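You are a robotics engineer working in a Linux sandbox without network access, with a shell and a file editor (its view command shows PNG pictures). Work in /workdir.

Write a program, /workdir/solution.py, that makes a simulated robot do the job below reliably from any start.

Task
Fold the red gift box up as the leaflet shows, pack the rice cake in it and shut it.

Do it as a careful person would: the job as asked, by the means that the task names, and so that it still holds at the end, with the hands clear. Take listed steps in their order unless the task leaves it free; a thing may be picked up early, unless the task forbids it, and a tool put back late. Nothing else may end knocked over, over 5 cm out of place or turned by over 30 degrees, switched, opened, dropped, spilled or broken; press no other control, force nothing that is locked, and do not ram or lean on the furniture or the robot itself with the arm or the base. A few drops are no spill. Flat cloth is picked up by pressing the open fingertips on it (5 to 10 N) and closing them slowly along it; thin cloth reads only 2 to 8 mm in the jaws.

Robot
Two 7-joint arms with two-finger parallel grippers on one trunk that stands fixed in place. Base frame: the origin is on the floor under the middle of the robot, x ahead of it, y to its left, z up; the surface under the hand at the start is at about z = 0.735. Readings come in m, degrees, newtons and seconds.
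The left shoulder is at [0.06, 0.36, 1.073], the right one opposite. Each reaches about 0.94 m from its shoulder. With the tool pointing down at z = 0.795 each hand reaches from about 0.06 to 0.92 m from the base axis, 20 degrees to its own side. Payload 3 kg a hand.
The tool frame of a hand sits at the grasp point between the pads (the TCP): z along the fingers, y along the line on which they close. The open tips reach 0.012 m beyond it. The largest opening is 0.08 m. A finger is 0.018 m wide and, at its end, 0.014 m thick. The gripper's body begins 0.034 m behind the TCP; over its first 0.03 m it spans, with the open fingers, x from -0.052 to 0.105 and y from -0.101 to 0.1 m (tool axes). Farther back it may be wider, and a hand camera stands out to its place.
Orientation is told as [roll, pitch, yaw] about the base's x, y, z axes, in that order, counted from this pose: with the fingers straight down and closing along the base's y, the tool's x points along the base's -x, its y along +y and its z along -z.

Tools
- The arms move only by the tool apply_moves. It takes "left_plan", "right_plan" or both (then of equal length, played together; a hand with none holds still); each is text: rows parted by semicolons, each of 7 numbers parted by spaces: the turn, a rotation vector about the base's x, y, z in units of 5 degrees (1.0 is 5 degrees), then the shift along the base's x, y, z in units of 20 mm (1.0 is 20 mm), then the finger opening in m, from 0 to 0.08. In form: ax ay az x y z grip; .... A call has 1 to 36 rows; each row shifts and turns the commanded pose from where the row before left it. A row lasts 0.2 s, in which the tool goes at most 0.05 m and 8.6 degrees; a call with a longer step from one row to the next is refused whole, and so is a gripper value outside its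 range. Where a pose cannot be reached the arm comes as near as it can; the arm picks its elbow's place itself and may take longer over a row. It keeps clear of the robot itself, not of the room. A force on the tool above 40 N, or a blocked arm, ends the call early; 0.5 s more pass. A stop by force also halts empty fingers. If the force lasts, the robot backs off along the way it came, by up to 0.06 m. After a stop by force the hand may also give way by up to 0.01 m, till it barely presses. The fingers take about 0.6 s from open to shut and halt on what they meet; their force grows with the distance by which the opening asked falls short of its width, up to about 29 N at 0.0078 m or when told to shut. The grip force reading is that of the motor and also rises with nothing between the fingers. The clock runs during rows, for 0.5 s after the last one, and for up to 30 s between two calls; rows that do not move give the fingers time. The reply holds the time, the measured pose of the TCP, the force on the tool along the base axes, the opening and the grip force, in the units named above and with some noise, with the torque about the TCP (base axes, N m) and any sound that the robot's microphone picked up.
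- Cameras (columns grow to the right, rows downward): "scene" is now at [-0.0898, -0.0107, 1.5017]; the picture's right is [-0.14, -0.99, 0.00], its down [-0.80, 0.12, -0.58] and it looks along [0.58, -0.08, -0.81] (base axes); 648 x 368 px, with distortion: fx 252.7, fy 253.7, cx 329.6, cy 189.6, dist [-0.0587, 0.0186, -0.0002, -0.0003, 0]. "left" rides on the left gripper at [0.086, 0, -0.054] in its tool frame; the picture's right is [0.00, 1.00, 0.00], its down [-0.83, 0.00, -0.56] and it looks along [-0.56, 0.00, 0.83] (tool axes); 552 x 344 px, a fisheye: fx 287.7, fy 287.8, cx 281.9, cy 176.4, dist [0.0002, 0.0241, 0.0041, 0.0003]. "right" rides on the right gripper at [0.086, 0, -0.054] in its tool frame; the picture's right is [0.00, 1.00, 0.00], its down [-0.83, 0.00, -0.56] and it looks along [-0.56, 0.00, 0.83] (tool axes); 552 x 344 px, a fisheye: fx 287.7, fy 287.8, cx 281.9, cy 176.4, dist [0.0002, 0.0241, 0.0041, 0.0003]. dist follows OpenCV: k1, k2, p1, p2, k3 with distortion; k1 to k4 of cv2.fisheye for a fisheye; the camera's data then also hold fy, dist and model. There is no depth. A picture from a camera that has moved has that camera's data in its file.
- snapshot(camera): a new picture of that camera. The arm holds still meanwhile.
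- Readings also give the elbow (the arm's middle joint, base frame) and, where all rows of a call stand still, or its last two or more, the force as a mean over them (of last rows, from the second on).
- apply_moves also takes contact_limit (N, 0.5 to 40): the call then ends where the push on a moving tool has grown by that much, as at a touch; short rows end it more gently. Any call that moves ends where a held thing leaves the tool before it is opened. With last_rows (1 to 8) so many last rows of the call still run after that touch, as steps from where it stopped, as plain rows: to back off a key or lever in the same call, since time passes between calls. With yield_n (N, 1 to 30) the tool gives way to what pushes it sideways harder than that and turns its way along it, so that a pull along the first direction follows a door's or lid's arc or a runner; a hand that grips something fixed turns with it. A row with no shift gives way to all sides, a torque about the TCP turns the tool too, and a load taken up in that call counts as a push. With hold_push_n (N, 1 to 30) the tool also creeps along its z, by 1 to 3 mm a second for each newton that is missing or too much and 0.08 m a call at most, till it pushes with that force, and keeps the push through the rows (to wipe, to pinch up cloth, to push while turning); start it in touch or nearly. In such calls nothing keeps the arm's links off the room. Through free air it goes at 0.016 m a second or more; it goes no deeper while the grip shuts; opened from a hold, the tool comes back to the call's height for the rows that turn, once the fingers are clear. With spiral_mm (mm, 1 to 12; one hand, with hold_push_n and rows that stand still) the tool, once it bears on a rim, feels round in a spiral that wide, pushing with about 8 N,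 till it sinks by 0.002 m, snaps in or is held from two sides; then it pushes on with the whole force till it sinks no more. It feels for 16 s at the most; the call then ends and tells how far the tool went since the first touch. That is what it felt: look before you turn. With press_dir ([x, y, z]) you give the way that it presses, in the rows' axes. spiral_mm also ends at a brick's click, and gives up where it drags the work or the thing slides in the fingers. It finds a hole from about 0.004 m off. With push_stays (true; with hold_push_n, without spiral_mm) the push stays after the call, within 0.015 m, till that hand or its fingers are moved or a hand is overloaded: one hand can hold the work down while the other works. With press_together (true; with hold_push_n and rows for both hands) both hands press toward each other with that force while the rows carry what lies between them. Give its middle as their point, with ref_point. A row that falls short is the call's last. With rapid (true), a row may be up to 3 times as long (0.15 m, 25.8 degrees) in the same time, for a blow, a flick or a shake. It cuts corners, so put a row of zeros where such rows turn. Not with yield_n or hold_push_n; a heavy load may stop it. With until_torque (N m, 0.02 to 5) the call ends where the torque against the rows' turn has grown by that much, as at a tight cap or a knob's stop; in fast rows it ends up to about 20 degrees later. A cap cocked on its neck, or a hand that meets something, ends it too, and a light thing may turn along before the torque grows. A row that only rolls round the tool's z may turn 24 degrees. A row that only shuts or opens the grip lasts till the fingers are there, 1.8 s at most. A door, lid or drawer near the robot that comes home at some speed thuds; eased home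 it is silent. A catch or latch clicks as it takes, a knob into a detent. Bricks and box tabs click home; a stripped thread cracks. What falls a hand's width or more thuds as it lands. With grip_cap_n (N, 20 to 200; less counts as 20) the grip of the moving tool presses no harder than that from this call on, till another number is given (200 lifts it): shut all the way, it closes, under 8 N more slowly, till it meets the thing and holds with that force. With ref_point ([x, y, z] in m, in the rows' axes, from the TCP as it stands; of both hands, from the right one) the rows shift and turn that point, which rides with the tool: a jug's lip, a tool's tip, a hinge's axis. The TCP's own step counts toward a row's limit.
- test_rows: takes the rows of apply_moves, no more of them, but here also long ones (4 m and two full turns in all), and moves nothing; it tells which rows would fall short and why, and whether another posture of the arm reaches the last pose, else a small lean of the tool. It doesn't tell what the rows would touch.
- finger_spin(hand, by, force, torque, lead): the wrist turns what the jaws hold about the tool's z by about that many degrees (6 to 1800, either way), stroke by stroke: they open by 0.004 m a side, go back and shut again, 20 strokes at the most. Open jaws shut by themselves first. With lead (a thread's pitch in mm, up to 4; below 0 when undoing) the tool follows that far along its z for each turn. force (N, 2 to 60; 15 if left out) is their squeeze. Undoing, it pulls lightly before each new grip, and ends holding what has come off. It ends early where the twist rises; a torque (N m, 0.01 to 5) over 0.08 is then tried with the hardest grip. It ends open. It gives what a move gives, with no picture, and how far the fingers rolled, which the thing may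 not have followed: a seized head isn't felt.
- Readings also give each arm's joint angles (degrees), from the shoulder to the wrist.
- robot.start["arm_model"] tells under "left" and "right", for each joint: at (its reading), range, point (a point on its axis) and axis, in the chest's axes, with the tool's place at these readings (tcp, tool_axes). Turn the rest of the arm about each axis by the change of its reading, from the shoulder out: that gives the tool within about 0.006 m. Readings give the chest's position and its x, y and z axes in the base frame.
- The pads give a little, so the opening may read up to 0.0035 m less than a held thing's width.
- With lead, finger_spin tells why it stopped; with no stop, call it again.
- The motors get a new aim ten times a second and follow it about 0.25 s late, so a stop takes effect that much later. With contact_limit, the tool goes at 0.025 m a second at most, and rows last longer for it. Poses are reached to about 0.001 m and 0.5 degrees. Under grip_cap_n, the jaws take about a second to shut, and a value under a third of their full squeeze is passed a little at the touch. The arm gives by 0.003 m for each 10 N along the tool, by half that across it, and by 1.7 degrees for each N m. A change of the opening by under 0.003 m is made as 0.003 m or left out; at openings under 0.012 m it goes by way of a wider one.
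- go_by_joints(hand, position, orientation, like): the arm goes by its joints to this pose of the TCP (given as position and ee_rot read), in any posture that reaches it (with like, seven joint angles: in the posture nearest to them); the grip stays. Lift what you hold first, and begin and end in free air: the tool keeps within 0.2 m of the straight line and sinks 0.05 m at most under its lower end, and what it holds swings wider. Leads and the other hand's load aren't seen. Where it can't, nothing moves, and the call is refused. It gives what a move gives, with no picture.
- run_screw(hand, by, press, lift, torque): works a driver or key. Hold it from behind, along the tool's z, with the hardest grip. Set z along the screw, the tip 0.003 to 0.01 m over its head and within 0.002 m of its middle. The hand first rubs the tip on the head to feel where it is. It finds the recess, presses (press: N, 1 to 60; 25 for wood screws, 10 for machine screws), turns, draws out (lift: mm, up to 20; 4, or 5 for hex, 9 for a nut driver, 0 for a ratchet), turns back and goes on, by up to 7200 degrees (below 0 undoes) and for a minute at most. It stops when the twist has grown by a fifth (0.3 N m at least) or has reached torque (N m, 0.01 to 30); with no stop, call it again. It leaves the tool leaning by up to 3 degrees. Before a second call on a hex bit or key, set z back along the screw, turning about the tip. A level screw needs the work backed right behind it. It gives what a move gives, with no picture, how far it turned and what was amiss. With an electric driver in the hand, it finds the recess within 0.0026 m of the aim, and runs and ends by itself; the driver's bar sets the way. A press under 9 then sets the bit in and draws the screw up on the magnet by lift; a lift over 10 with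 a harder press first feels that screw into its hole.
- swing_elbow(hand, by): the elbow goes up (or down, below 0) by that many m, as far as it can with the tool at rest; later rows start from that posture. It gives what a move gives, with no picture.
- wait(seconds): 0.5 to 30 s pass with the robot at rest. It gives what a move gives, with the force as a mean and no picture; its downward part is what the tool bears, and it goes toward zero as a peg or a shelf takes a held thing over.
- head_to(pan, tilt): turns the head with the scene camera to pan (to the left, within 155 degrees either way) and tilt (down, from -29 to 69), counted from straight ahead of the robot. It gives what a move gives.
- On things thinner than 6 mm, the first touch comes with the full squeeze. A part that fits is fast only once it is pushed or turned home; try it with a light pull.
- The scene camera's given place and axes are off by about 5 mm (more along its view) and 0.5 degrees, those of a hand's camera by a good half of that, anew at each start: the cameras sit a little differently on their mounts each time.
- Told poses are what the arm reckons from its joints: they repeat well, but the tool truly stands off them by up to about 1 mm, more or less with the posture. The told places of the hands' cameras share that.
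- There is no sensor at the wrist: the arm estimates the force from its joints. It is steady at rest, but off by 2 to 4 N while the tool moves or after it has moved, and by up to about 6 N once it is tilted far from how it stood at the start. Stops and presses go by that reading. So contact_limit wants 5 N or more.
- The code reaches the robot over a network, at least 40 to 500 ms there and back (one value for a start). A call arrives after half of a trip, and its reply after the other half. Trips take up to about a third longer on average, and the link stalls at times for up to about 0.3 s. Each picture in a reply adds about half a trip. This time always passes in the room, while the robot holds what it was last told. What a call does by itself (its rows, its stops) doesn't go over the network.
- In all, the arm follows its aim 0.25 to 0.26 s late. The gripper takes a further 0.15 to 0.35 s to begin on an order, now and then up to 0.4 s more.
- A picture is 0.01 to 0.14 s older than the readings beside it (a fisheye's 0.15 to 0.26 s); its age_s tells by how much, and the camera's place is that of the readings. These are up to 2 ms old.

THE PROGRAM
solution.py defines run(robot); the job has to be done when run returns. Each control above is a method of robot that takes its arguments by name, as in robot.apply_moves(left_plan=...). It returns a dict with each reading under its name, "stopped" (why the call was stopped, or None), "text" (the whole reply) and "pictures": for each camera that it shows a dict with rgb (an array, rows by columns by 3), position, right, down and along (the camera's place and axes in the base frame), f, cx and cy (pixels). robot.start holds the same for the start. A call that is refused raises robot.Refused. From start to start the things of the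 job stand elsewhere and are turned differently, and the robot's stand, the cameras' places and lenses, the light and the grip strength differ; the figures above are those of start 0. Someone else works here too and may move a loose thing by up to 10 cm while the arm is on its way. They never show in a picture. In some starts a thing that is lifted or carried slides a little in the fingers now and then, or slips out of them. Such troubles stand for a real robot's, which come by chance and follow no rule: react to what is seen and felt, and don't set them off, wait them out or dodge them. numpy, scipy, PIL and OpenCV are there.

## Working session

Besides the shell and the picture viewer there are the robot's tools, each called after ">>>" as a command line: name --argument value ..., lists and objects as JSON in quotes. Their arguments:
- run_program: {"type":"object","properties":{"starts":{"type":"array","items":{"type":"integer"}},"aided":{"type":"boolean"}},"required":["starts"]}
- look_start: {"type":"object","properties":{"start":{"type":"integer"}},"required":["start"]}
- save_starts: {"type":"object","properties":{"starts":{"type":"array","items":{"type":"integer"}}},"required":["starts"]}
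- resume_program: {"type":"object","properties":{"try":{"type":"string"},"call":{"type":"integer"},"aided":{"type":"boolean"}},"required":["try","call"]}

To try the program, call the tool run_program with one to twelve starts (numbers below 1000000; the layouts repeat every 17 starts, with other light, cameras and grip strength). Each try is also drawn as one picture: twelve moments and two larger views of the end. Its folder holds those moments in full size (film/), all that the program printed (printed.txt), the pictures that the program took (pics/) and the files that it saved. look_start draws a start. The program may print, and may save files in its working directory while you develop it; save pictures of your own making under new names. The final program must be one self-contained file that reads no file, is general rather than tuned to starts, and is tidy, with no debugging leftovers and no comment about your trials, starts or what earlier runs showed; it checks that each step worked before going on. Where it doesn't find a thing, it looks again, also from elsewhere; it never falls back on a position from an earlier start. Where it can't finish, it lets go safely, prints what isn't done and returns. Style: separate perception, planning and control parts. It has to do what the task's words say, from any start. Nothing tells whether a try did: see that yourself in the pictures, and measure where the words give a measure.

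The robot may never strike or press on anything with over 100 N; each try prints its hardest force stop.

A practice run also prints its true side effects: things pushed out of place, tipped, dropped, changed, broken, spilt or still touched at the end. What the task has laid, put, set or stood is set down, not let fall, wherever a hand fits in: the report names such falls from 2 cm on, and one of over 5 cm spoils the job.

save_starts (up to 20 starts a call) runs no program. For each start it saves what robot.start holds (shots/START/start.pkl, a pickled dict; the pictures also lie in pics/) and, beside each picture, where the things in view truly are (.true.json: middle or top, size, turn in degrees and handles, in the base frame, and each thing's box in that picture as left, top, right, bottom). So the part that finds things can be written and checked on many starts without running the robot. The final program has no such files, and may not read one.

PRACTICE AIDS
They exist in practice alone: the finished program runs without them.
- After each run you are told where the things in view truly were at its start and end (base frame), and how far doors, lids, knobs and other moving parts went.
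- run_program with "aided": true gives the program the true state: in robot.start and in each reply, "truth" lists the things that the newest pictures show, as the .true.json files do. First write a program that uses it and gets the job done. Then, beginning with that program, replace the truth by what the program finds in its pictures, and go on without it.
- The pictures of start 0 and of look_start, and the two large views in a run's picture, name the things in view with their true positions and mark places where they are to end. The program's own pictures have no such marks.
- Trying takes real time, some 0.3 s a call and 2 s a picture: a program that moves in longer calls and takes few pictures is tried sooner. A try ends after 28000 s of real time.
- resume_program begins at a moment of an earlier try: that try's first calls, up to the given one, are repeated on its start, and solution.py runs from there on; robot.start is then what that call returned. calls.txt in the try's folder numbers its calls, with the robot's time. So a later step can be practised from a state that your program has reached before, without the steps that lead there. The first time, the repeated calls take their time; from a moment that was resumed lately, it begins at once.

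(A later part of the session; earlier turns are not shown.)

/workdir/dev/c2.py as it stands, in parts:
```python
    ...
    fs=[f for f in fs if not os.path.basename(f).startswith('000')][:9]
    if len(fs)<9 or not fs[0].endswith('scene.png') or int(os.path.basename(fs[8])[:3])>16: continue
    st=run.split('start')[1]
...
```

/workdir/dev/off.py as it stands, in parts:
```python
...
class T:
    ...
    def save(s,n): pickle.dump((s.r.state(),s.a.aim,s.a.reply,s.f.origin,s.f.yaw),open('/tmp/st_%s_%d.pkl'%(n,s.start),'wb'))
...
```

```bash
cd /workdir; export OMP_NUM_THREADS=1 OPENBLAS_NUM_THREADS=1; sed -i 's/>16: continue/>22: continue/' dev/c2.py; python3 dev/c2.py '0[4-9]*' > /tmp/c2.txt; sort -k10 -n /tmp/c2.txt | cut -c1-170; ls shots | wc -l
```

```text
 308 R 111 0.36 0.82 W 142 g/r 0.79 b/g 0.68 wood 0.87 | R 114 0.34 0.79 W 145 g/r 0.74 b/g 0.66 wood 0.91 | R 112 0.34 0.84 W 140 g/r 0.75 b/g 0.69 wood 0.89
 510 R 111 0.35 0.82 W 145 g/r 0.78 b/g 0.67 wood 0.87 | R 119 0.34 0.79 W 147 g/r 0.74 b/g 0.65 wood 0.95 | R  98 0.34 0.78 W 112 g/r 0.70 b/g 0.66 wood 0.73
 512 R 112 0.37 0.79 W 145 g/r 0.80 b/g 0.66 wood 0.87 | R 110 0.36 0.78 W 137 g/r 0.78 b/g 0.65 wood 0.85 | R  96 0.34 0.75 W 117 g/r 0.77 b/g 0.63 wood 0.98
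 513 R 108 0.33 0.77 W 135 g/r 0.74 b/g 0.64 wood 0.85 | R 108 0.34 0.78 W 124 g/r 0.73 b/g 0.64 wood 0.68 | R 101 0.34 0.77 W 128 g/r 0.74 b/g 0.63 wood 0.88
 514 R 128 0.36 0.86 W 164 g/r 0.78 b/g 0.71 wood 0.84 | R 140 0.35 0.84 W 155 g/r 0.74 b/g 0.69 wood 0.81 | R 122 0.36 0.84 W 144 g/r 0.77 b/g 0.70 wood 0.88
 516 R 118 0.38 0.86 W 149 g/r 0.84 b/g 0.70 wood 0.86 | R 122 0.37 0.86 W 150 g/r 0.80 b/g 0.70 wood 0.85 | R 127 0.37 0.89 W 156 g/r 0.79 b/g 0.72 wood 0.90
 517 R 121 0.36 0.87 W 147 g/r 0.79 b/g 0.71 wood 0.74 | R 126 0.37 0.87 W 148 g/r 0.79 b/g 0.70 wood 0.93 | R 129 0.36 0.84 W 145 g/r 0.77 b/g 0.68 wood 0.82
 518 R  94 0.38 0.86 W 120 g/r 0.85 b/g 0.70 wood 0.84 | R 114 0.40 0.87 W 139 g/r 0.85 b/g 0.71 wood 0.89 | R 115 0.36 0.84 W 143 g/r 0.79 b/g 0.69 wood 0.90
 520 R 119 0.39 0.86 W 148 g/r 0.82 b/g 0.71 wood 0.83 | R 100 0.42 0.93 W 116 g/r 0.88 b/g 0.76 wood 0.68 | R  92 0.36 0.76 W 112 g/r 0.80 b/g 0.64 wood 0.95
 522 R 133 0.36 0.81 W 162 g/r 0.80 b/g 0.67 wood 0.84 | R 137 0.37 0.80 W 166 g/r 0.79 b/g 0.66 wood 0.88 | R 136 0.39 0.82 W 143 g/r 0.82 b/g 0.67 wood 0.82
 523 R 127 0.36 0.79 W 161 g/r 0.78 b/g 0.65 wood 0.83 | R 156 0.38 0.82 W 178 g/r 0.81 b/g 0.67 wood 0.88 | R 124 0.37 0.81 W 147 g/r 0.78 b/g 0.67 wood 0.87
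 525 R 113 0.35 0.80 W 139 g/r 0.77 b/g 0.67 wood 0.87 | R 102 0.35 0.80 W 123 g/r 0.76 b/g 0.67 wood 0.74 | R 119 0.36 0.83 W 139 g/r 0.78 b/g 0.68 wood 0.82
 526 R 100 0.35 0.81 W 129 g/r 0.79 b/g 0.67 wood 0.86 | R 107 0.34 0.81 W 130 g/r 0.75 b/g 0.67 wood 0.86 | R 102 0.33 0.79 W 126 g/r 0.73 b/g 0.66 wood 0.87
 612 R 118 0.36 0.85 W 152 g/r 0.78 b/g 0.70 wood 0.84 | R 116 0.32 0.79 W 143 g/r 0.71 b/g 0.66 wood 0.87 | R 118 0.35 0.83 W 144 g/r 0.76 b/g 0.69 wood 0.87
 613 R 107 0.37 0.86 W 138 g/r 0.79 b/g 0.70 wood 0.87 | R 109 0.39 0.88 W 135 g/r 0.84 b/g 0.72 wood 0.82 | R 146 0.40 0.88 W 186 g/r 0.84 b/g 0.72 wood 0.84
 617 R 107 0.36 0.77 W 137 g/r 0.78 b/g 0.63 wood 0.88 | R 105 0.33 0.75 W 125 g/r 0.74 b/g 0.64 wood 0.92 | R 106 0.35 0.79 W 129 g/r 0.76 b/g 0.66 wood 0.89
 619 R 119 0.36 0.80 W 134 g/r 0.78 b/g 0.67 wood 0.77 | R  99 0.34 0.77 W 118 g/r 0.76 b/g 0.65 wood 0.95 | R 105 0.36 0.81 W 120 g/r 0.79 b/g 0.67 wood 0.84
 621 R  99 0.33 0.76 W 124 g/r 0.73 b/g 0.64 wood 0.86 | R  87 0.33 0.76 W 103 g/r 0.75 b/g 0.64 wood 0.92 | R 103 0.33 0.77 W 127 g/r 0.73 b/g 0.65 wood 0.93
 623 R 110 0.36 0.82 W 147 g/r 0.78 b/g 0.67 wood 0.86 | R 106 0.37 0.87 W 134 g/r 0.80 b/g 0.71 wood 0.81 | R  93 0.36 0.84 W 119 g/r 0.80 b/g 0.69 wood 0.86
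 626 R 110 0.35 0.81 W 142 g/r 0.77 b/g 0.67 wood 0.88 | R 114 0.37 0.85 W 146 g/r 0.80 b/g 0.70 wood 0.82 | R 102 0.34 0.82 W 124 g/r 0.76 b/g 0.68 wood 0.85
 629 R 115 0.39 0.88 W 146 g/r 0.82 b/g 0.72 wood 0.81 | R 109 0.37 0.87 W 131 g/r 0.81 b/g 0.71 wood 0.82 | R 119 0.37 0.91 W 144 g/r 0.80 b/g 0.74 wood 0.83
 630 R 112 0.38 0.88 W 146 g/r 0.82 b/g 0.71 wood 0.86 | R 112 0.37 0.87 W 139 g/r 0.81 b/g 0.70 wood 0.90 | R 127 0.38 0.88 W 156 g/r 0.81 b/g 0.72 wood 0.88
 631 R 128 0.39 0.85 W 161 g/r 0.85 b/g 0.69 wood 0.86 | R 144 0.37 0.80 W 179 g/r 0.80 b/g 0.67 wood 0.83 | R 129 0.37 0.81 W 159 g/r 0.80 b/g 0.67 wood 0.85
 632 R 108 0.39 0.88 W 134 g/r 0.83 b/g 0.72 wood 0.83 | R 106 0.39 0.86 W 131 g/r 0.84 b/g 0.70 wood 0.84 | R 109 0.39 0.89 W 132 g/r 0.85 b/g 0.73 wood 0.84
 633 R 126 0.39 0.90 W 159 g/r 0.83 b/g 0.74 wood 0.84 | R 131 0.38 0.88 W 162 g/r 0.81 b/g 0.72 wood 0.85 | R 114 0.36 0.90 W 138 g/r 0.80 b/g 0.74 wood 0.87
 634 R 117 0.38 0.87 W 146 g/r 0.83 b/g 0.71 wood 0.84 | R 124 0.39 0.87 W 150 g/r 0.84 b/g 0.71 wood 0.83 | R 121 0.37 0.86 W 144 g/r 0.79 b/g 0.70 wood 0.81
 636 R 107 0.39 0.90 W 120 g/r 0.87 b/g 0.72 wood 0.76 | R 125 0.39 0.89 W 144 g/r 0.85 b/g 0.72 wood 0.84 | R 140 0.39 0.92 W 141 g/r 0.75 b/g 0.77 wood 0.64
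 637 R 127 0.40 0.97 W 158 g/r 0.87 b/g 0.78 wood 0.69 | R 135 0.41 0.96 W 167 g/r 0.88 b/g 0.78 wood 0.68 | R 121 0.39 0.95 W 148 g/r 0.85 b/g 0.77 wood 0.78
 639 R 137 0.37 0.84 W 170 g/r 0.80 b/g 0.69 wood 0.83 | R 124 0.38 0.87 W 147 g/r 0.82 b/g 0.71 wood 0.88 | R 131 0.38 0.86 W 154 g/r 0.82 b/g 0.70 wood 0.93
 642 R 117 0.38 0.88 W 152 g/r 0.82 b/g 0.71 wood 0.85 | R 115 0.39 0.87 W 144 g/r 0.83 b/g 0.71 wood 0.92 | R 138 0.40 0.88 W 171 g/r 0.83 b/g 0.72 wood 0.85
 644 R 106 0.36 0.88 W 133 g/r 0.78 b/g 0.71 wood 0.86 | R 107 0.38 0.89 W 135 g/r 0.81 b/g 0.73 wood 0.71 | R 115 0.39 0.90 W 142 g/r 0.82 b/g 0.73 wood 0.82
 645 R 127 0.37 0.82 W 160 g/r 0.80 b/g 0.68 wood 0.88 | R 110 0.35 0.82 W 139 g/r 0.77 b/g 0.67 wood 0.78 | R 128 0.36 0.83 W 154 g/r 0.77 b/g 0.69 wood 0.89
17
```

```bash
cd /workdir; grep -n "def fold_lid_flaps" src/d_job.py; sed -n '/def fold_lid_flaps/,$p' src/d_job.py; sed -n '/^def take_wings/,$p' src/c_plan.py
```

```text
462:    def fold_lid_flaps(self):
    def fold_lid_flaps(self):
        self.attempt("right the lid", self.right_lid)
        self.attempt("fold the tuck flap", self.fold_tuck)
        self.hold_left_wall()
        self.play(MIRRORED, let_go_lid(self.now(MIRRORED)))
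        self.look(["lid"])
        self.attempt("fold the right lid wing", self.fold_wing, PLAIN)
        self.play(PLAIN, park(self.now(PLAIN)))
        self.play(MIRRORED, leave_side(self.now(MIRRORED)))
        self.look(["lid"])

    def right_lid(self):
        self.hold_lid(low=True)
        self.play(MIRRORED, set_lid(self.now(MIRRORED), *self.wall_and_lid(), [(88, 103), (88, 85)]))
        return self.folded("lid", -2, -15)

    def fold_tuck(self):
        self.hold_lid(low=True)
        self.play(PLAIN, fold_tuck(*self.wall_and_lid()))
        return self.folded("tuck flap", 66, 48)

    def fold_wing(self, side):
        if side == PLAIN:
            self.hold_left_wall()
        else:
            self.hold_right_wall()
        wall, lid = self.wall_and_lid()
        self.play(side, fold_wing(self.now(side), wall, lid + 3))
        self.expect({"lid": self.angle("lid") - 7 * (side == PLAIN)})
        return self.folded(f"{SIDE[side]} lid wing", 74, 52)

    def shut_lid(self):
        self.attempt("shut the lid", self.close_lid)

    def close_lid(self):
        if self.angle("lid") < 24:
            self.attempt("guide the wings into the box", self.guide_wings)
        if self.angle("lid") < 62:
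            self.tuck_flap_in()
        if not self.lid_stays_down():
            return False
        self.play(MIRRORED, press_lid_home())
        return self.lid_stays_down() and self.angle("lid") > 85.5

    def guide_wings(self):
        wall, lid = self.wall_and_lid()
        self.play(PLAIN, take_wings(wall, lid) + wings_in(wall, lid, 147) + crease_lid(wall))
        self.expect({"left lid wing": 87, "right lid wing": 87, "tuck flap": 63}, -4)
        return self.folded("lid", 35, 24)

    def tuck_flap_in(self):
        self.play(MIRRORED, hold_wall_top())
        if self.angle("lid") < 40:
            self.expect({"lid": 41}, 3)
        self.look()
        wall, lid = self.wall_and_lid()
        fold = min(self.angle("tuck flap"), 64)
        self.play(MIRRORED, take_ridge(wall, lid, fold) + lower_lid(wall) + tuck_in(wall) + press_lid())

    def lid_stays_down(self):
        """With both hands clear, the lid springs up again unless its flap is in the box."""
        self.park_hands()
        self.expect({"lid": 90, "tuck flap": 88})
        self.look(["lid"])
        down = lid_is_down(self.box, self.eyes.views())
        if not down:
            self.expect({"lid": 46, "tuck flap": 48})
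        return down

    def let_go(self):
        if self.cake and hold_now(self.now(PLAIN)):
            self.put_cake_back()
        now = self.arms.aimed(GROUND)
        self.arms.play(GROUND, [beat(**{hand: now[hand]._replace(gap=max(now[hand].gap, 24)) for hand in HANDS})])
        for _ in range(2):
            self.arms.play(GROUND, draw_back(self.arms.aimed(GROUND), HANDS))


def run(robot):
    job = Job(robot)
    stages = [("finding the things", job.make_room),
              ("front and back wall", job.fold_long_walls),
              ("ears", job.fold_ears),
              ("outer walls", job.raise_outer_walls),
              ("inner walls", job.fold_double_walls),
              ("opening the lid", job.open_lid),
              ("packing the rice cake", job.pack_cake),
              ("lid wings and tuck flap", job.fold_lid_flaps),
              ("shutting the lid", job.shut_lid)]
    for index, (_, stage) in enumerate(stages):
        try:
            stage()
        except (GiveUp, Trouble) as reason:
            print(f"Stopped: {reason}. Not done: {', '.join(name for name, _ in stages[index:])}.")
            with contextlib.suppress(Trouble):
                job.let_go()
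            return
    print("The box is folded, packed and shut.")
def take_wings(wall, lid):
    near = wing_jaws(wall, lid, 22)
    return [both(FAST, [drawn_back(near, 50)])._replace(free=True),
            both(BRISK, [near]),
            both(SLOW, [wing_jaws(wall, lid)])]


def wings_in(wall, start, end):
    return [both(SLOW + 2, [wing_jaws(wall, lid) for lid in steps(start, end, 8)[1:]])]


def crease_lid(wall):
    """The outer fingers pass outside the walls; the inner ones push the lid on, so that it keeps the wings in."""
    def jaws(lid, outward):
        pose = wing_jaws(wall, 147, outward)
        return shifted(pose, *(on_lid(wall, lid, 62, 0, 0) - on_lid(wall, 147, 62, 0, 0)))
    return [both(SLOW + 2, [jaws(147, 20), jaws(158, 26), jaws(166, 26)]),
            both(FOLD, [jaws(lid, 26) for lid in (150, 135, 120)]),
            both(FAST, [drawn_back(jaws(115, 30), 50)])]


def hold_wall_top():
    def holder(z):
        return put((5.5, 0, TIP), (-8, 102.5, z), attitude(-90, side=22), 40)
    return [fly(left=shifted(holder(100), v=25)), beat(BRISK, left=holder(68)), beat(3, left=holder(54.5))]


RIDGE_GAP, RIDGE_LEAN = 31, 28


def ridge_jaws(wall, lid, fold, lean, gap, radius=38):
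    """The right hand is astride the ridge between lid and tuck flap, with its front pad's end on the flap."""
    return pad(1, on_tuck(wall, lid, fold, radius, 5), attitude(90, back=-lean, side=-15), gap)


def take_ridge(wall, lid, fold):
    """The front finger folds the tuck flap under the lid, which stays up until the flap has passed the front wall."""
    start = ridge_jaws(wall, lid, fold, RIDGE_LEAN, 56, 40)
    arc = [ridge_jaws(wall, *angles, RIDGE_LEAN, 56, 40) for angles in ((lid, 80), (134, 95), (138, 110), (143, 122))]
    return [fly(right=drawn_back(start, 50)), beat(BRISK, right=drawn_back(start, 8)), beat(SLOW, right=[start, *arc])]


def lower_lid(wall):
    return [beat(SLOW, 2, right=ridge_jaws(wall, 146, 123, RIDGE_LEAN, 44)),
            beat(SLOW, 2, right=ridge_jaws(wall, 148, 124, RIDGE_LEAN, RIDGE_GAP)),
            beat(SLOW, right=ridge_jaws(wall, 153, 124, RIDGE_LEAN, RIDGE_GAP))]


def tuck_in(wall):
    """The front finger guides the flap in behind the front wall while the rear one rocks the lid down."""
    def jaws(lid, fold, lean):
        radius = (RIDGE_GAP * cos_sin(180 - lid + lean)[1] - CARD / 2) / cos_sin(fold)[1]
        return ridge_jaws(wall, lid, fold, lean, RIDGE_GAP, radius)
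    return [beat(SLOW, right=[jaws(*stage) for stage in ((158, 116, 24), (163, 106, 15), (168, 99, 6), (174, 94, -4))])]


SETTLING_ROWS = 9  # after a shorter press the lid springs part of the way back


def press_lid():
    """Without leaving the lid, the fingertips slide to its front edge and press it down."""
    def presser(z):
        return tips((-22, 5, z), attitude(90, side=-15), RIDGE_GAP)
    return [beat(2, right=presser(64)),
            beat(2, right=presser(59)),
            beat(rows=SETTLING_ROWS),
            beat(2, right=presser(67)),
            beat(BRISK, right=presser(110))]


def press_lid_home():
    """Shut jaws keep off the front edge, so they cannot lift the lid again as they leave."""
    def presser(z):
        return tips((-16, 0, z), attitude(90, side=-15), 0)
    return [fly(right=presser(120)),
            beat(FOLD, right=presser(72)),
            beat(3, right=presser(59)),
            beat(rows=SETTLING_ROWS),
            beat(2, right=presser(67)),
            beat(BRISK, right=presser(110))]
```

```bash
cd /workdir; ls runs/092_start633/pics | grep png | tail -18 | tr '\n' ' '; cat dev/lg3.py; python3 dev/lg3.py runs/092_start633 220 240
```

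```text
248_scene.png 249_left.png 250_right.png 252_scene.png 253_left.png 254_right.png 260_scene.png 261_left.png 262_right.png 263_scene.png 264_left.png 265_right.png 269_scene.png 270_left.png 271_right.png 272_scene.png 273_left.png 274_right.png """lg3.py run n0 n1: per-call truth and hand poses in the true box frame"""
exec(open('/workdir/dev/off.py').read()); exec(open('/workdir/dev/data.py').read())
run,a,b=sys.argv[1],int(sys.argv[2]),int(sys.argv[3]); keys=sys.argv[4].split(',') if len(sys.argv)>4 else ['F','B','Lid','T','lw','rw']
th={}; f0=None
for r in map(json.loads,open(run+'/log.jsonl')):
    for t in r.get('truth',[]): th[t['name']]=t
    if a<=r['n']<=b and r['call']!='snapshot':
        B=truth_box(th); f0=f0 or B.frame
        H=' '.join('%s%s g%.1f/%.0f f%s'%(h[0],B.frame.from_base(np.array(r[h+'_position'])*1000),r[h+'_finger_gap']*1000,r[h+'_grip_force'],np.array(r[h+'_force'])@B.frame.axes) for h in HANDS)
        print(r['n'],r['call'][:5],'d%s y%.1f'%(f0.from_base(B.frame.origin)[:2],B.frame.yaw-f0.yaw),' '.join('%s=%.0f'%(k,B.angles[LONG[k]]) for k in keys),H,(r.get('stopped') or '')[:40])
220 apply d[0. 0.] y0.0 F=90 B=91 Lid=40 T=65 lw=121 rw=99 l[ 11.  73. 101.] g34.8/0 f[ 4. -1.  4.] r[ 11. -83. 100.] g34.8/0 f[-1. -3.  2.] 
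221 apply d[-2.  7.] y1.0 F=90 B=91 Lid=23 T=65 lw=83 rw=82 l[ 44. 120. 154.] g34.6/0 f[ 2. -3. -2.] r[  38. -146.  154.] g34.8/0 f[-2. -1.  1.] 
225 apply d[0. 9.] y1.0 F=90 B=91 Lid=28 T=70 lw=85 rw=85 l[ 42. 118. 155.] g34.6/0 f[ 1. -2.  1.] r[ -10. -103.   78.] g39.8/0 f[-8. -0. 28.] 
229 apply d[16. 13.] y3.0 F=90 B=88 Lid=46 T=81 lw=88 rw=88 l[-33.  -4. 112.] g58.0/8 f[-4.  1.  9.] r[ -29. -107.   70.] g39.8/0 f[-2. -1.  9.] 
230 apply d[46.  5.] y-7.0 F=89 B=89 Lid=91 T=-24 lw=89 rw=89 l[-75.  -6.  83.] g34.0/9 f[-4. -4.  7.] r[ -37. -107.   71.] g40.2/1 f[ 2. -3.  4.] stopped in row 17 (left hand): the held 
231 apply d[48.  5.] y-9.0 F=89 B=89 Lid=68 T=-5 lw=88 rw=89 l[-69.  -7. 121.] g31.4/1 f[ 2. -2.  0.] r[ -37. -108.   71.] g40.8/3 f[ 6. -4. 14.] 
232 apply d[49.  4.] y-9.0 F=89 B=90 Lid=67 T=-3 lw=88 rw=88 l[-70.  -7. 121.] g31.2/0 f[-1. -1.  3.] r[ -10. -244.  188.] g39.8/0 f[-1.  0.  2.] 
233 apply d[47.  5.] y-10.0 F=89 B=90 Lid=54 T=-0 lw=88 rw=88 l[-91. 238. 186.] g40.2/0 f[ 1. -2. -1.] r[  -3. -244.  188.] g39.8/0 f[-2. -2.  1.] 
240 apply d[56. -0.] y-14.0 F=89 B=90 Lid=61 T=3 lw=88 rw=88 l[-27.   4. 123.] g0.0/23 f[ 1. -2. -0.] r[   3. -241.  187.] g39.8/0 f[-2. -1.  0.] 
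```

```bash
cd /workdir; for s in 629 630 631 632 634 636 639 642 644 645; do echo == $s; grep -E "take_wings|hold_wall_top|take_ridge|press_lid_home" runs/092_start$s/out.txt | cut -c1-220; n=$(grep -E "take_ridge" runs/092_start$s/out.txt | head -1 | cut -d' ' -f1); python3 dev/lg3.py runs/092_start$s $((n-7)) $n | cut -c1-200; done
```

```text
== 629
231 take_wings+wings_in+crease_lid t=430 d[-5.  5.] y-0 t0 | Lid=31 lw=86 rw=86 cake[-120.  -74.   25.] y87 t96 | l[-1.  0. -1.] g34.6/0 r[-1. -1. -1.] g34.9/0 HOP
235 hold_wall_top~ t=437 d[6. 3.] y3 t0 | Lid=40 cake[-114.  -71.   25.] y90 t96 | l[-2. -0.  0.] g34.6/0 r[-1. -0. 22.] g39.6/0 
241 take_ridge+lower_lid+tuck_in+press_lid~ t=455 d[ 3. -1.] y-0 t0 | Lid=91 T=88 lw=89 rw=89 cake[-112.  -72.   25.] y88 t96 | l[-1. -0.  1.] g30.1/0 r[-0.  2. 19.] g39.8/0 STOP stopped in row 14 (left hand): the held t
250 press_lid_home~ t=468 d[1. 1.] y0 t0 |  | l[-0. -0.  1.] g0.0/16 r[ 0.  1. -0.] g39.9/0 
235 apply d[0. 0.] y0.0 F=90 B=90 Lid=40 T=62 lw=88 rw=88 l[ 38. 123. 153.] g34.6/0 f[-2. -0.  0.] r[ -20. -103.   73.] g39.6/0 f[-1. -0. 22.] 
239 apply d[ 2. -1.] y-1.0 F=90 B=90 Lid=55 T=121 lw=88 rw=88 l[-17.   1.  95.] g44.5/1 f[-4.  0.  3.] r[ -20. -102.   73.] g39.8/0 f[ 0. -0. 22.] 
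240 apply d[-1.  1.] y0.0 F=90 B=89 Lid=87 T=92 lw=89 rw=89 l[-26.  -1.  80.] g30.3/1 f[-1.  2.  2.] r[ -19. -104.   73.] g39.8/0 f[ 0. -0.  4.] stopped in row 14 (left hand): the held 
241 apply d[3. 0.] y-1.0 F=90 B=89 Lid=91 T=88 lw=89 rw=89 l[-25.  -1. 123.] g30.1/0 f[-1. -0.  1.] r[ -21. -103.   73.] g39.8/0 f[-0.  2. 19.] 
== 630
236 take_wings+wings_in+crease_lid t=456 d[-5. 12.] y1 t0 | B=91 Lid=23 lw=83 rw=84 cake[-131.  -64.   23.] y90 t0 | l[-1.  1.  0.] g34.5/0 r[-1.  1.  1.] g35.0/0 
240 hold_wall_top~ t=463 d[15.  7.] y3 t0 | Lid=40 lw=88 lt=94 li=86 rw=88 cake[-120.  -60.   23.] y-88 t0 | l[ 0.  1. -1.] g34.5/0 r[-2.  1. 11.] g39.5/0 
247 take_ridge+lower_lid+tuck_in+press_lid~ t=485 d[3. 0.] y-1 t0 | Lid=92 T=88 cake[-119.  -60.   23.] y90 t0 | l[ 0.  1. -2.] g31.2/0 r[ 1.  1. 11.] g40.0/1 STOP stopped in row 12 (left hand): the force on the tool pas
256 press_lid_home~ t=499 d[0. 1.] y0 t0 |  | l[ 0.  1. -2.] g0.0/21 r[-1.  0.  1.] g40.0/0 
240 apply d[0. 0.] y0.0 F=90 B=90 Lid=40 T=66 lw=88 rw=88 l[ 28. 112. 154.] g34.5/0 f[ 0.  1. -1.] r[ -28. -107.   71.] g39.5/0 f[-2.  1. 11.] 
244 apply d[0. 0.] y0.0 F=90 B=91 Lid=34 T=116 lw=87 rw=87 l[-10.  -2.  99.] g50.3/18 f[ 4. -1.  3.] r[ -28. -107.   71.] g40.0/0 f[-2. -1. 12.] 
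245 apply d[-3.  2.] y2.0 F=90 B=91 Lid=36 T=92 lw=87 rw=87 l[-16.  -3. 105.] g70.5/9 f[3. 2. 3.] r[ -28. -108.   72.] g40.0/0 f[-1.  0.  6.] stopped in row 12 (left hand): the force
246 apply d[-10.   1.] y3.0 F=90 B=91 Lid=67 T=124 lw=88 rw=88 l[-20.  -2.  90.] g36.0/13 f[-3.  3.  6.] r[ -24. -107.   71.] g40.0/0 f[-2. -0.  3.] stopped in row 12 (left hand): the held 
247 apply d[ 2. -0.] y-2.0 F=90 B=90 Lid=92 T=88 lw=89 rw=89 l[-24.  -2. 120.] g31.2/0 f[ 0.  1. -2.] r[ -27. -108.   70.] g40.0/1 f[ 1.  1. 11.] 
== 631
225 take_wings+wings_in+crease_lid t=481 d[-35.  17.] y-3 t0 | Lid=4 cake[-122. -123.   25.] y84 t83 | l[-0.  1.  1.] g34.9/0 r[ 2. -0.  1.] g34.9/0 
230 take_wings+wings_in+crease_lid t=493 d[-41.  -9.] y-2 t0 | Lid=8 cake[-158. -127.   25.] y76 t94 | l[-2.  2.  1.] g34.9/0 r[2. 1. 0.] g34.9/0 HOP
234 take_wings+wings_in+crease_lid t=506 d[-3.  2.] y0 t0 | Lid=33 lw=87 rw=87 cake[-160. -124.   25.] y77 t94 | l[-2.  2.  2.] g34.9/0 r[ 2. -0.  1.] g34.9/0 
238 hold_wall_top~ t=515 d[5. 1.] y3 t0 | Lid=41 cake[-156. -123.   25.] y79 t94 | l[-2.  2.  1.] g34.9/0 r[-1. -3. 26.] g39.9/1 
244 take_ridge+lower_lid+tuck_in+press_lid~ t=534 d[ 1. -0.] y1 t0 | Lid=92 T=88 rw=89 cake[-155. -123.   25.] y79 t94 | l[-1. -1.  1.] g31.4/0 r[-1. -1. 25.] g39.8/1 STOP stopped in row 11 (left hand): the held thing le
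254 press_lid_home~ t=552 d[ 0. -1.] y0 t0 |  | l[-0.  1.  0.] g0.0/30 r[ 1. -1.  1.] g39.8/0 
238 apply d[0. 0.] y0.0 F=90 B=90 Lid=41 T=63 lw=88 rw=89 l[ 39. 127. 153.] g34.9/0 f[-2.  2.  1.] r[ -19. -101.   73.] g39.9/1 f[-1. -3. 26.] 
242 apply d[0. 0.] y0.0 F=90 B=89 Lid=55 T=121 lw=88 rw=89 l[-18.  -1.  93.] g44.2/1 f[-1. -1.  2.] r[ -19. -101.   73.] g39.9/0 f[-0. -1. 26.] 
243 apply d[-1. -0.] y0.0 F=90 B=91 Lid=83 T=96 lw=89 rw=89 l[-27.   0.  84.] g31.2/0 f[-1.  1.  2.] r[ -18. -101.   73.] g39.8/0 f[ 1. -0.  4.] stopped in row 11 (left hand): the held 
244 apply d[0. 0.] y0.0 F=90 B=90 Lid=92 T=88 lw=89 rw=89 l[-24.  -1. 122.] g31.4/0 f[-1. -1.  1.] r[ -18. -101.   73.] g39.8/1 f[-1. -1. 25.] 
== 632
230 take_wings+wings_in+crease_lid t=430 d[-8.  1.] y1 t0 | Lid=32 lw=87 rw=86 cake[-141.   55.   25.] y85 t96 | l[-1.  2. -1.] g34.7/0 r[-1.  2. -1.] g34.7/0 HOP
234 hold_wall_top~ t=437 d[5. 0.] y2 t0 | Lid=41 cake[-136.   55.   25.] y87 t96 | l[-1.  1. -1.] g34.7/0 r[-3.  0. 19.] g40.2/1 
241 take_ridge+lower_lid+tuck_in+press_lid~ t=458 d[2. 0.] y2 t0 | F=90 Lid=91 T=88 lw=89 rw=89 cake[-135.   56.   25.] y88 t96 | l[-1.  1.  0.] g30.8/0 r[ 0.  2. 23.] g39.8/0 STOP stopped in row 9 (left hand): the held 
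250 press_lid_home~ t=471 d[-0. -1.] y0 t0 |  | l[-1. -0. -1.] g0.0/26 r[-1.  2. -1.] g39.8/0 
234 apply d[0. 0.] y0.0 F=90 B=90 Lid=41 T=63 lw=88 rw=88 l[ 38. 130. 154.] g34.7/0 f[-1.  1. -1.] r[ -16. -103.   73.] g40.2/1 f[-3.  1. 19.] 
238 apply d[0. 0.] y0.0 F=90 B=90 Lid=49 T=124 lw=88 rw=88 l[-14.  -2.  95.] g44.5/2 f[-0.  2.  0.] r[ -16. -103.   73.] g40.2/1 f[-2.  1. 18.] 
239 apply d[0. 0.] y1.0 F=90 B=91 Lid=68 T=111 lw=88 rw=88 l[-29.  -2.  90.] g31.6/3 f[-2.  1. -1.] r[ -18. -102.   73.] g39.8/0 f[1. 3. 2.] stopped in row 9 (left hand): the held t
240 apply d[0. 0.] y1.0 F=90 B=91 Lid=82 T=97 lw=89 rw=89 l[-29.   0.  83.] g30.8/0 f[-1. -0.  2.] r[ -18. -101.   74.] g39.8/0 f[0. 2. 4.] stopped in row 6 (left hand): the held t
241 apply d[1. 0.] y1.0 F=90 B=90 Lid=91 T=88 lw=89 rw=89 l[-24.  -2. 123.] g30.8/0 f[-1.  1.  0.] r[ -19. -102.   73.] g39.8/0 f[ 0.  2. 23.] 
== 634
225 take_wings+wings_in+crease_lid t=419 d[-14.  -4.] y5 t0 | B=91 Lid=31 lw=86 rw=86 cake[-178.  -33.   25.] y-86 t96 | l[-3. -0. -4.] g34.5/0 r[ 0.  3. -1.] g34.8/0 HOP
229 hold_wall_top~ t=426 d[4. 3.] y3 t0 | Lid=40 cake[-173.  -30.   25.] y-83 t96 | l[-3.  1. -1.] g34.5/0 r[-4.  0. 15.] g39.9/0 
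234 take_ridge+lower_lid+tuck_in+press_lid~ t=442 d[12. -0.] y-6 t0 | Lid=91 T=88 lw=89 rw=89 cake[-161.  -31.   25.] y-90 t96 | l[-3.  1. -1.] g31.2/0 r[-0. -0. 11.] g39.9/0 
243 press_lid_home~ t=455 d[0. 2.] y0 t0 |  | l[-3.  1. -0.] g0.0/24 r[0. 1. 0.] g39.9/0 
229 apply d[0. 0.] y0.0 F=90 B=90 Lid=40 T=63 lw=88 rw=88 l[ 57. 128. 155.] g34.5/0 f[-3.  1. -1.] r[ -16. -103.   73.] g39.9/0 f[-4.  1. 15.] 
233 apply d[12. -1.] y-6.0 F=90 B=90 Lid=58 T=106 lw=88 rw=88 l[-28.  -4.  94.] g44.4/2 f[-2.  3.  0.] r[ -16. -106.   72.] g39.9/0 f[-1.  0. 11.] 
234 apply d[12. -1.] y-6.0 F=90 B=91 Lid=91 T=88 lw=89 rw=89 l[-33.  -5. 124.] g31.2/0 f[-3.  0. -1.] r[ -16. -106.   72.] g39.9/0 f[-0. -0. 11.] 
== 636
249 take_wings+wings_in+crease_lid t=519 d[-6.  3.] y1 t0 | Lid=34 T=62 lw=87 rw=87 cake[-183.   91.   25.] y42 t96 | l[1. 2. 1.] g34.8/0 r[-0.  2. -0.] g34.8/0 
253 hold_wall_top~ t=528 d[1. 1.] y1 t0 | Lid=41 cake[-180.   90.   25.] y43 t96 | l[ 0. -1. -1.] g34.8/0 r[-5. -0. 18.] g40.0/0 
259 take_ridge+lower_lid+tuck_in+press_lid~ t=548 d[1. 1.] y0 t0 | Lid=91 T=89 cake[-179.   88.   25.] y42 t96 | l[1. 1. 1.] g31.6/0 r[ 1.  1. 15.] g39.7/0 STOP stopped in row 6 (left hand): the held thing left the tool;
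268 press_lid_home~ t=566 d[-0.  0.] y0 t0 |  | l[-0.  0.  0.] g0.0/28 r[-1.  1. -1.] g39.7/0 
253 apply d[0. 0.] y0.0 F=90 B=90 Lid=41 T=62 lw=88 rw=88 l[ 39. 128. 154.] g34.8/0 f[ 0. -1. -1.] r[ -10. -103.   73.] g40.0/0 f[-5.  0. 18.] 
257 apply d[1. 0.] y0.0 F=90 B=90 Lid=52 T=123 lw=88 rw=89 l[-16.  -2.  96.] g44.0/1 f[-2. -1.  2.] r[ -10. -103.   72.] g39.7/0 f[-3. -0. 16.] 
258 apply d[1. 0.] y0.0 F=90 B=91 Lid=69 T=131 lw=88 rw=89 l[-23.  -2.  85.] g30.8/5 f[0. 0. 3.] r[ -10. -103.   73.] g39.7/0 f[-2.  2.  4.] stopped in row 6 (left hand): the held t
259 apply d[3. 0.] y-1.0 F=90 B=90 Lid=91 T=89 lw=89 rw=89 l[-24.  -3. 123.] g31.6/0 f[1. 1. 1.] r[ -11. -103.   72.] g39.7/0 f[ 1.  1. 15.] 
== 639
221 take_wings+wings_in+crease_lid t=413 d[-10.  -1.] y-1 t0 | B=91 Lid=32 lw=87 rw=87 cake[-107.  -80.   25.] y84 t83 | l[-0. -0.  0.] g34.8/0 r[2. 0. 0.] g34.9/0 HOP
225 hold_wall_top~ t=420 d[5. 1.] y2 t0 | Lid=41 cake[-104.  -79.   25.] y85 t83 | l[0. 0. 1.] g34.8/0 r[ 0. -1. 19.] g39.9/0 
231 take_ridge+lower_lid+tuck_in+press_lid~ t=438 d[2. 1.] y-0 t0 | Lid=91 T=88 lw=89 rw=89 cake[-103.  -79.   25.] y85 t83 | l[-0.  0. -1.] g30.3/0 r[-0. -3. 18.] g39.9/0 STOP stopped in row 11 (left hand): the held thi
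240 press_lid_home~ t=452 d[2. 0.] y-0 t0 |  | l[-0. -0. -1.] g0.0/20 r[ 3.  1. -0.] g39.9/0 
225 apply d[0. 0.] y0.0 F=90 B=90 Lid=41 T=63 lw=88 rw=88 l[ 39. 134. 155.] g34.8/0 f[0. 0. 1.] r[ -15. -103.   73.] g39.9/0 f[ 0. -1. 19.] 
229 apply d[0. 0.] y0.0 F=90 B=90 Lid=52 T=122 lw=88 rw=89 l[-16.  -2.  96.] g44.3/1 f[-2. -1.  2.] r[ -15. -103.   72.] g39.7/0 f[ 1. -1. 17.] 
230 apply d[-0.  1.] y0.0 F=90 B=91 Lid=79 T=99 lw=89 rw=89 l[-31.  -3.  84.] g30.4/0 f[-1.  1.  2.] r[ -15. -104.   73.] g39.9/0 f[3. 0. 4.] stopped in row 11 (left hand): the held 
231 apply d[0. 0.] y-1.0 F=90 B=90 Lid=91 T=88 lw=89 rw=89 l[-24.  -3. 123.] g30.3/0 f[-0.  0. -1.] r[ -13. -103.   72.] g39.9/0 f[-0. -3. 18.] 
== 642
230 take_wings+wings_in+crease_lid t=518 d[-10.  -3.] y-1 t0 | B=91 Lid=32 lw=87 rw=86 cake[-126.  -81.   25.] y85 t83 | l[ 1. -0. -1.] g34.7/0 r[-0. -1. -1.] g34.9/0 HOP
234 hold_wall_top~ t=526 d[5. 9.] y3 t0 | Lid=41 cake[-121.  -70.   25.] y88 t83 | l[-1.  0. -0.] g34.7/0 r[-2. -1.  9.] g40.0/1 
241 take_ridge+lower_lid+tuck_in+press_lid~ t=550 d[12. -1.] y-5 t0 | Lid=91 T=88 lw=89 rw=89 cake[-108.  -72.   25.] y82 t83 | l[ 0. -1. -2.] g30.1/0 r[1. 0. 4.] g40.2/1 STOP stopped in row 6 (left hand): the held thing
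250 press_lid_home~ t=567 d[-0. -0.] y-0 t0 |  | l[ 0. -0. -1.] g0.0/19 r[ 1. -0.  0.] g39.9/0 
234 apply d[0. 0.] y0.0 F=90 B=91 Lid=41 T=64 lw=88 rw=88 l[ 41. 125. 155.] g34.7/0 f[-1.  0. -0.] r[ -18. -109.   71.] g40.0/1 f[-2. -1.  9.] 
238 apply d[ 4. -1.] y-2.0 F=90 B=90 Lid=49 T=122 lw=88 rw=88 l[-18.  -0.  98.] g42.9/2 f[0. 0. 0.] r[ -17. -109.   71.] g39.6/0 f[-1. -1.  8.] 
239 apply d[ 4. -1.] y-2.0 F=90 B=91 Lid=70 T=116 lw=88 rw=88 l[-29.  -1.  85.] g33.1/2 f[-1. -0.  2.] r[ -17. -109.   71.] g39.9/0 f[-1. -0.  0.] stopped in row 6 (left hand): the held t
240 apply d[ 5. -1.] y-2.0 F=90 B=91 Lid=80 T=98 lw=89 rw=89 l[-33.   0.  84.] g30.1/0 f[2. 0. 0.] r[ -19. -109.   70.] g39.9/0 f[-1. -1.  1.] stopped in row 8 (left hand): the held t
241 apply d[12. -0.] y-6.0 F=90 B=91 Lid=91 T=88 lw=89 rw=89 l[-34.  -4. 123.] g30.1/0 f[ 0. -0. -2.] r[ -17. -112.   70.] g40.2/1 f[1. 0. 4.] 
== 644
233 take_wings+wings_in+crease_lid t=434 d[-7. -4.] y-0 t0 | B=91 Lid=33 lw=87 rw=87 cake[-86. -83.  25.] y88 t83 | l[-1.  0.  2.] g34.7/0 r[1. 0. 0.] g34.7/0 HOP
237 hold_wall_top~ t=441 d[ 3. -1.] y2 t0 | F=90 Lid=41 rw=89 cake[-83. -82.  25.] y89 t83 | l[-2.  0.  3.] g34.7/0 r[-1. -2. 17.] g40.2/1 
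243 take_ridge+lower_lid+tuck_in+press_lid~ t=460 d[ 1. -1.] y-0 t0 | Lid=92 T=88 lw=89 cake[-81. -81.  25.] y89 t83 | l[-3.  1.  2.] g29.6/0 r[ 3. -1. 19.] g39.8/0 STOP stopped in row 7 (left hand): the held thing left 
252 press_lid_home~ t=472 d[-1. -1.] y0 t0 |  | l[-2.  0.  1.] g0.0/28 r[ 1. -1.  1.] g39.8/0 
237 apply d[0. 0.] y0.0 F=90 B=90 Lid=41 T=62 lw=88 rw=89 l[ 40. 135. 155.] g34.7/0 f[-2.  0.  3.] r[ -14. -101.   74.] g40.2/1 f[-2. -2. 17.] 
241 apply d[2. 0.] y-1.0 F=90 B=90 Lid=53 T=123 lw=88 rw=89 l[-16.  -1.  97.] g44.1/1 f[-5. -1.  7.] r[ -14. -102.   73.] g39.8/0 f[ 2. -3. 14.] 
242 apply d[2. 0.] y-1.0 F=90 B=91 Lid=68 T=127 lw=88 rw=88 l[-25.  -1.  86.] g30.8/5 f[1. 1. 4.] r[ -13. -102.   73.] g39.8/0 f[ 3. -0.  3.] stopped in row 7 (left hand): the held t
243 apply d[2. 0.] y-1.0 F=89 B=91 Lid=92 T=88 lw=89 rw=89 l[-23.  -0. 123.] g29.6/0 f[-3.  1.  2.] r[ -13. -102.   73.] g39.8/0 f[ 3. -1. 19.] 
== 645
224 take_wings+wings_in+crease_lid t=445 d[-7.  5.] y-0 t0 | B=91 Lid=33 lw=87 rw=87 cake[-187.  -88.   23.] y82 t0 | l[ 1. -1. -2.] g34.7/0 r[-1.  0. -2.] g34.8/0 
228 hold_wall_top~ t=453 d[3. 1.] y2 t0 | Lid=41 cake[-183.  -87.   23.] y83 t0 | l[ 1. -1. -1.] g34.7/0 r[-5. -0. 18.] g40.0/1 
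234 take_ridge+lower_lid+tuck_in+press_lid~ t=472 d[0. 0.] y0 t0 | Lid=92 T=88 lw=89 rw=89 | l[-0. -2. -2.] g30.9/0 r[-1. -1. 17.] g39.4/0 STOP stopped in row 12 (left hand): the held thing left the tool; the commanded p
243 press_lid_home~ t=486 d[0. 1.] y0 t0 |  | l[-1. -2. -2.] g0.0/33 r[-2.  0. -2.] g39.8/0 
228 apply d[0. 0.] y0.0 F=90 B=90 Lid=41 T=64 lw=88 rw=88 l[ 37. 126. 154.] g34.7/0 f[ 1. -1. -1.] r[ -14. -101.   74.] g40.0/1 f[-5. -0. 18.] 
232 apply d[0. 0.] y0.0 F=90 B=90 Lid=53 T=124 lw=88 rw=89 l[-16.  -3.  96.] g43.9/1 f[-3. -1.  4.] r[ -12. -103.   72.] g39.8/0 f[-2. -3. 14.] 
233 apply d[0. 0.] y0.0 F=90 B=91 Lid=84 T=96 lw=89 rw=89 l[-30.  -3.  82.] g30.9/0 f[-0. -0.  0.] r[ -12. -103.   73.] g39.8/0 f[-1. -0.  2.] stopped in row 12 (left hand): the held 
234 apply d[0. 0.] y0.0 F=90 B=91 Lid=92 T=88 lw=89 rw=89 l[-22.  -1. 123.] g30.9/0 f[-0. -2. -2.] r[ -12. -103.   73.] g39.4/0 f[-1. -1. 17.] 
```

```bash
cd /workdir; python3 -c "
from PIL import Image
import glob
fs=['248_scene','249_left','250_right','252_scene','253_left','254_right','260_scene','261_left','262_right']
ims=[Image.open('runs/092_start633/pics/%s.png'%f).convert('RGB') for f in fs]
W=Image.new('RGB',(648+552*2,368*3))
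for i,im in enumerate(ims):
    x=[0,648,1200][i%3]; W.paste(im,(x,368*(i//3)))
W.save('/tmp/m.png')"
```

```text
(no output)
```

View /tmp/m.png

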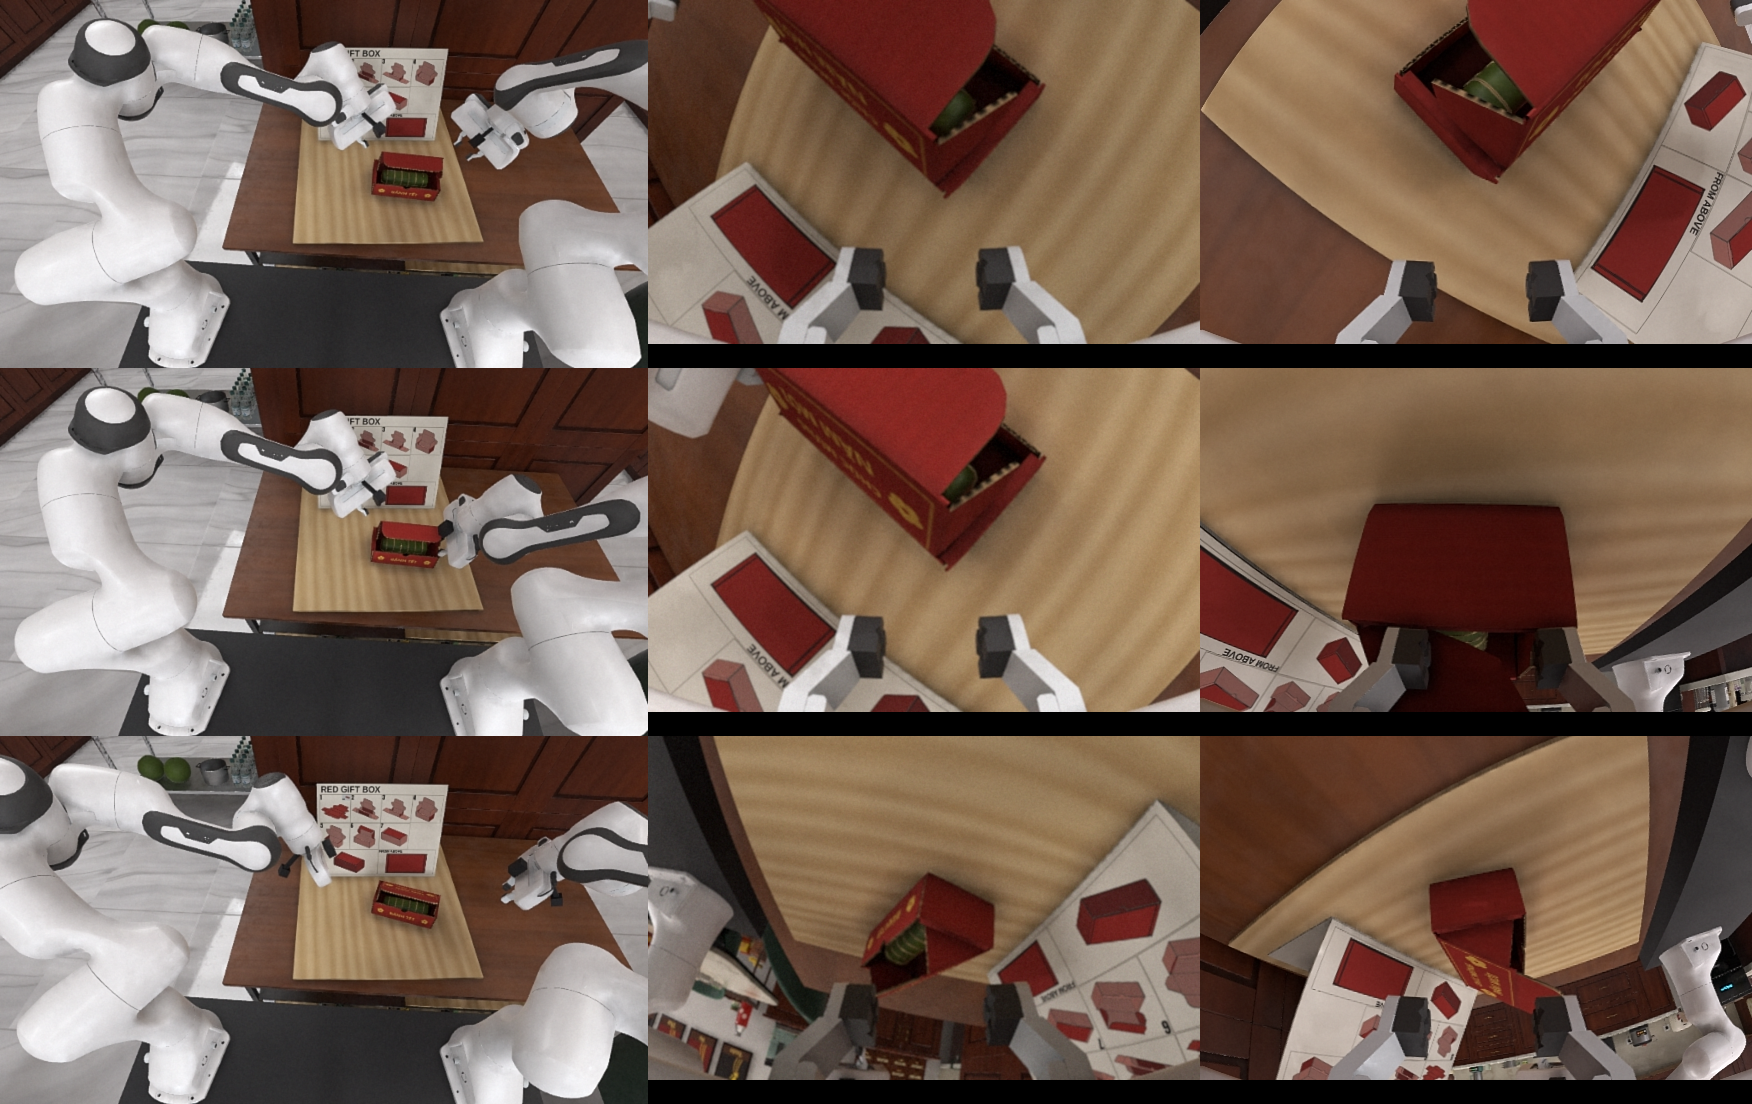

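```bash
cd /workdir; for r in runs/09[012]_start* runs/076_start*; do grep -E "take_wings" $r/out.txt | sed "s#^#$(basename $r) #" | sed 's/take_wings+wings_in+crease_lid//; s/cake\[.*//' | cut -c1-140; done
```

```text
090_start510 233  t=440  | l[ 1.  0. -0.] g34.8/0 r[ 0. -0. -1.] g34.8/0 
090_start513 223  t=409  | l[-0. -1. -2.] g34.7/0 r[-4. -0.  0.] g34.9/0 
090_start514 218  t=423  | l[ 0.  0. -1.] g34.6/0 r[2. 1. 1.] g35.0/0 HOP
090_start516 218  t=387  | l[ 1. -1.  1.] g34.6/0 r[-1.  0.  0.] g35.0/0 
090_start517 243  t=524  | l[-2.  0. -0.] g34.7/0 r[ 0. -0. -2.] g34.8/0 
090_start518 202  t=380  | l[-2. -0. -2.] g34.5/0 r[-3.  2. -1.] g35.0/0 
090_start520 215  t=422  | l[ 1.  1. -2.] g34.7/0 r[-0. -1. -2.] g34.9/0 HOP
090_start522 205  t=368  | l[ 2. -0. -0.] g34.7/0 r[ 0.  1. -1.] g34.9/0 
090_start523 217  t=503  | l[1. 2. 1.] g34.8/0 r[0. 1. 1.] g34.8/0 
090_start525 216  t=472  | l[-1.  2.  2.] g34.8/0 r[-0.  3.  1.] g34.8/0 HOP
090_start526 216  t=423  | l[-1.  0. -3.] g34.8/0 r[-3. -1.  2.] g34.8/0 HOP
091_start308 216  t=387 d[-6. -1.] y0 t0 | Lid=33 lw=87 rw=87 
091_start510 241  t=474 d[-9.  4.] y1 t0 | Lid=32 lw=87 rw=86 
091_start512 227  t=467 d[-8.  2.] y-0 t0 | Lid=31 lw=86 rw=86 
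091_start513 226  t=412 d[-11.   5.] y1 t0 | Lid=30 lw=86 rw=86 
091_start525 219  t=483 d[-10.   5.] y0 t0 | Lid=31 lw=86 rw=86 
091_start612 240  t=534 d[-10.   3.] y0 t0 | Lid=32 lw=87 rw=87 
091_start613 223  t=514 d[-9.  6.] y1 t0 | Lid=31 lw=86 rw=86 
091_start617 216  t=388 d[-9. -1.] y-0 t0 | Lid=32 lw=86 rw=86 
091_start619 252  t=444 d[-9.  1.] y-0 t0 | Lid=32 lw=86 rw=86 
091_start621 216  t=376 d[-10.  -1.] y0 t0 | Lid=31 lw=86 rw=86 
091_start623 216  t=401 d[-6.  1.] y-0 t0 | Lid=31 lw=86 rw=86 
091_start626 218  t=452 d[-12.   6.] y-0 t0 | Lid=28 lw=86 rw=86 
092_start629 231  t=430 d[-5.  5.] y-0 t0 | Lid=31 lw=86 rw=86 
092_start630 236  t=456 d[-5. 12.] y1 t0 | B=91 Lid=23 lw=83 rw=84 
092_start631 225  t=481 d[-35.  17.] y-3 t0 | Lid=4 
092_start631 230  t=493 d[-41.  -9.] y-2 t0 | Lid=8 
092_start631 234  t=506 d[-3.  2.] y0 t0 | Lid=33 lw=87 rw=87 
092_start632 230  t=430 d[-8.  1.] y1 t0 | Lid=32 lw=87 rw=86 
092_start633 221  t=491 d[-9. 11.] y2 t0 | Lid=23 lw=83 rw=82 
092_start634 225  t=419 d[-14.  -4.] y5 t0 | B=91 Lid=31 lw=86 rw=86 
092_start636 249  t=519 d[-6.  3.] y1 t0 | Lid=34 T=62 lw=87 rw=87 
092_start639 221  t=413 d[-10.  -1.] y-1 t0 | B=91 Lid=32 lw=87 rw=87 
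092_start642 230  t=518 d[-10.  -3.] y-1 t0 | B=91 Lid=32 lw=87 rw=86 
092_start644 233  t=434 d[-7. -4.] y-0 t0 | B=91 Lid=33 lw=87 rw=87 
092_start645 224  t=445 d[-7.  5.] y-0 t0 | B=91 Lid=33 lw=87 rw=87 grep: runs/076_start408/out.txt: No such file or directory
grep: runs/076_start409/out.txt: No such file or directory
grep: runs/076_start410/out.txt: No such file or directory
grep: runs/076_start411/out.txt: No such file or directory
grep: runs/076_start412/out.txt: No such file or directory
grep: runs/076_start413/out.txt: No such file or directory
grep: runs/076_start414/out.txt: No such file or directory
grep: runs/076_start418/out.txt: No such file or directory
grep: runs/076_start420/out.txt: No such file or directory
grep: runs/076_start421/out.txt: No such file or directory
grep: runs/076_start422/out.txt: No such file or directory
grep: runs/076_start424/out.txt: No such file or directory
```

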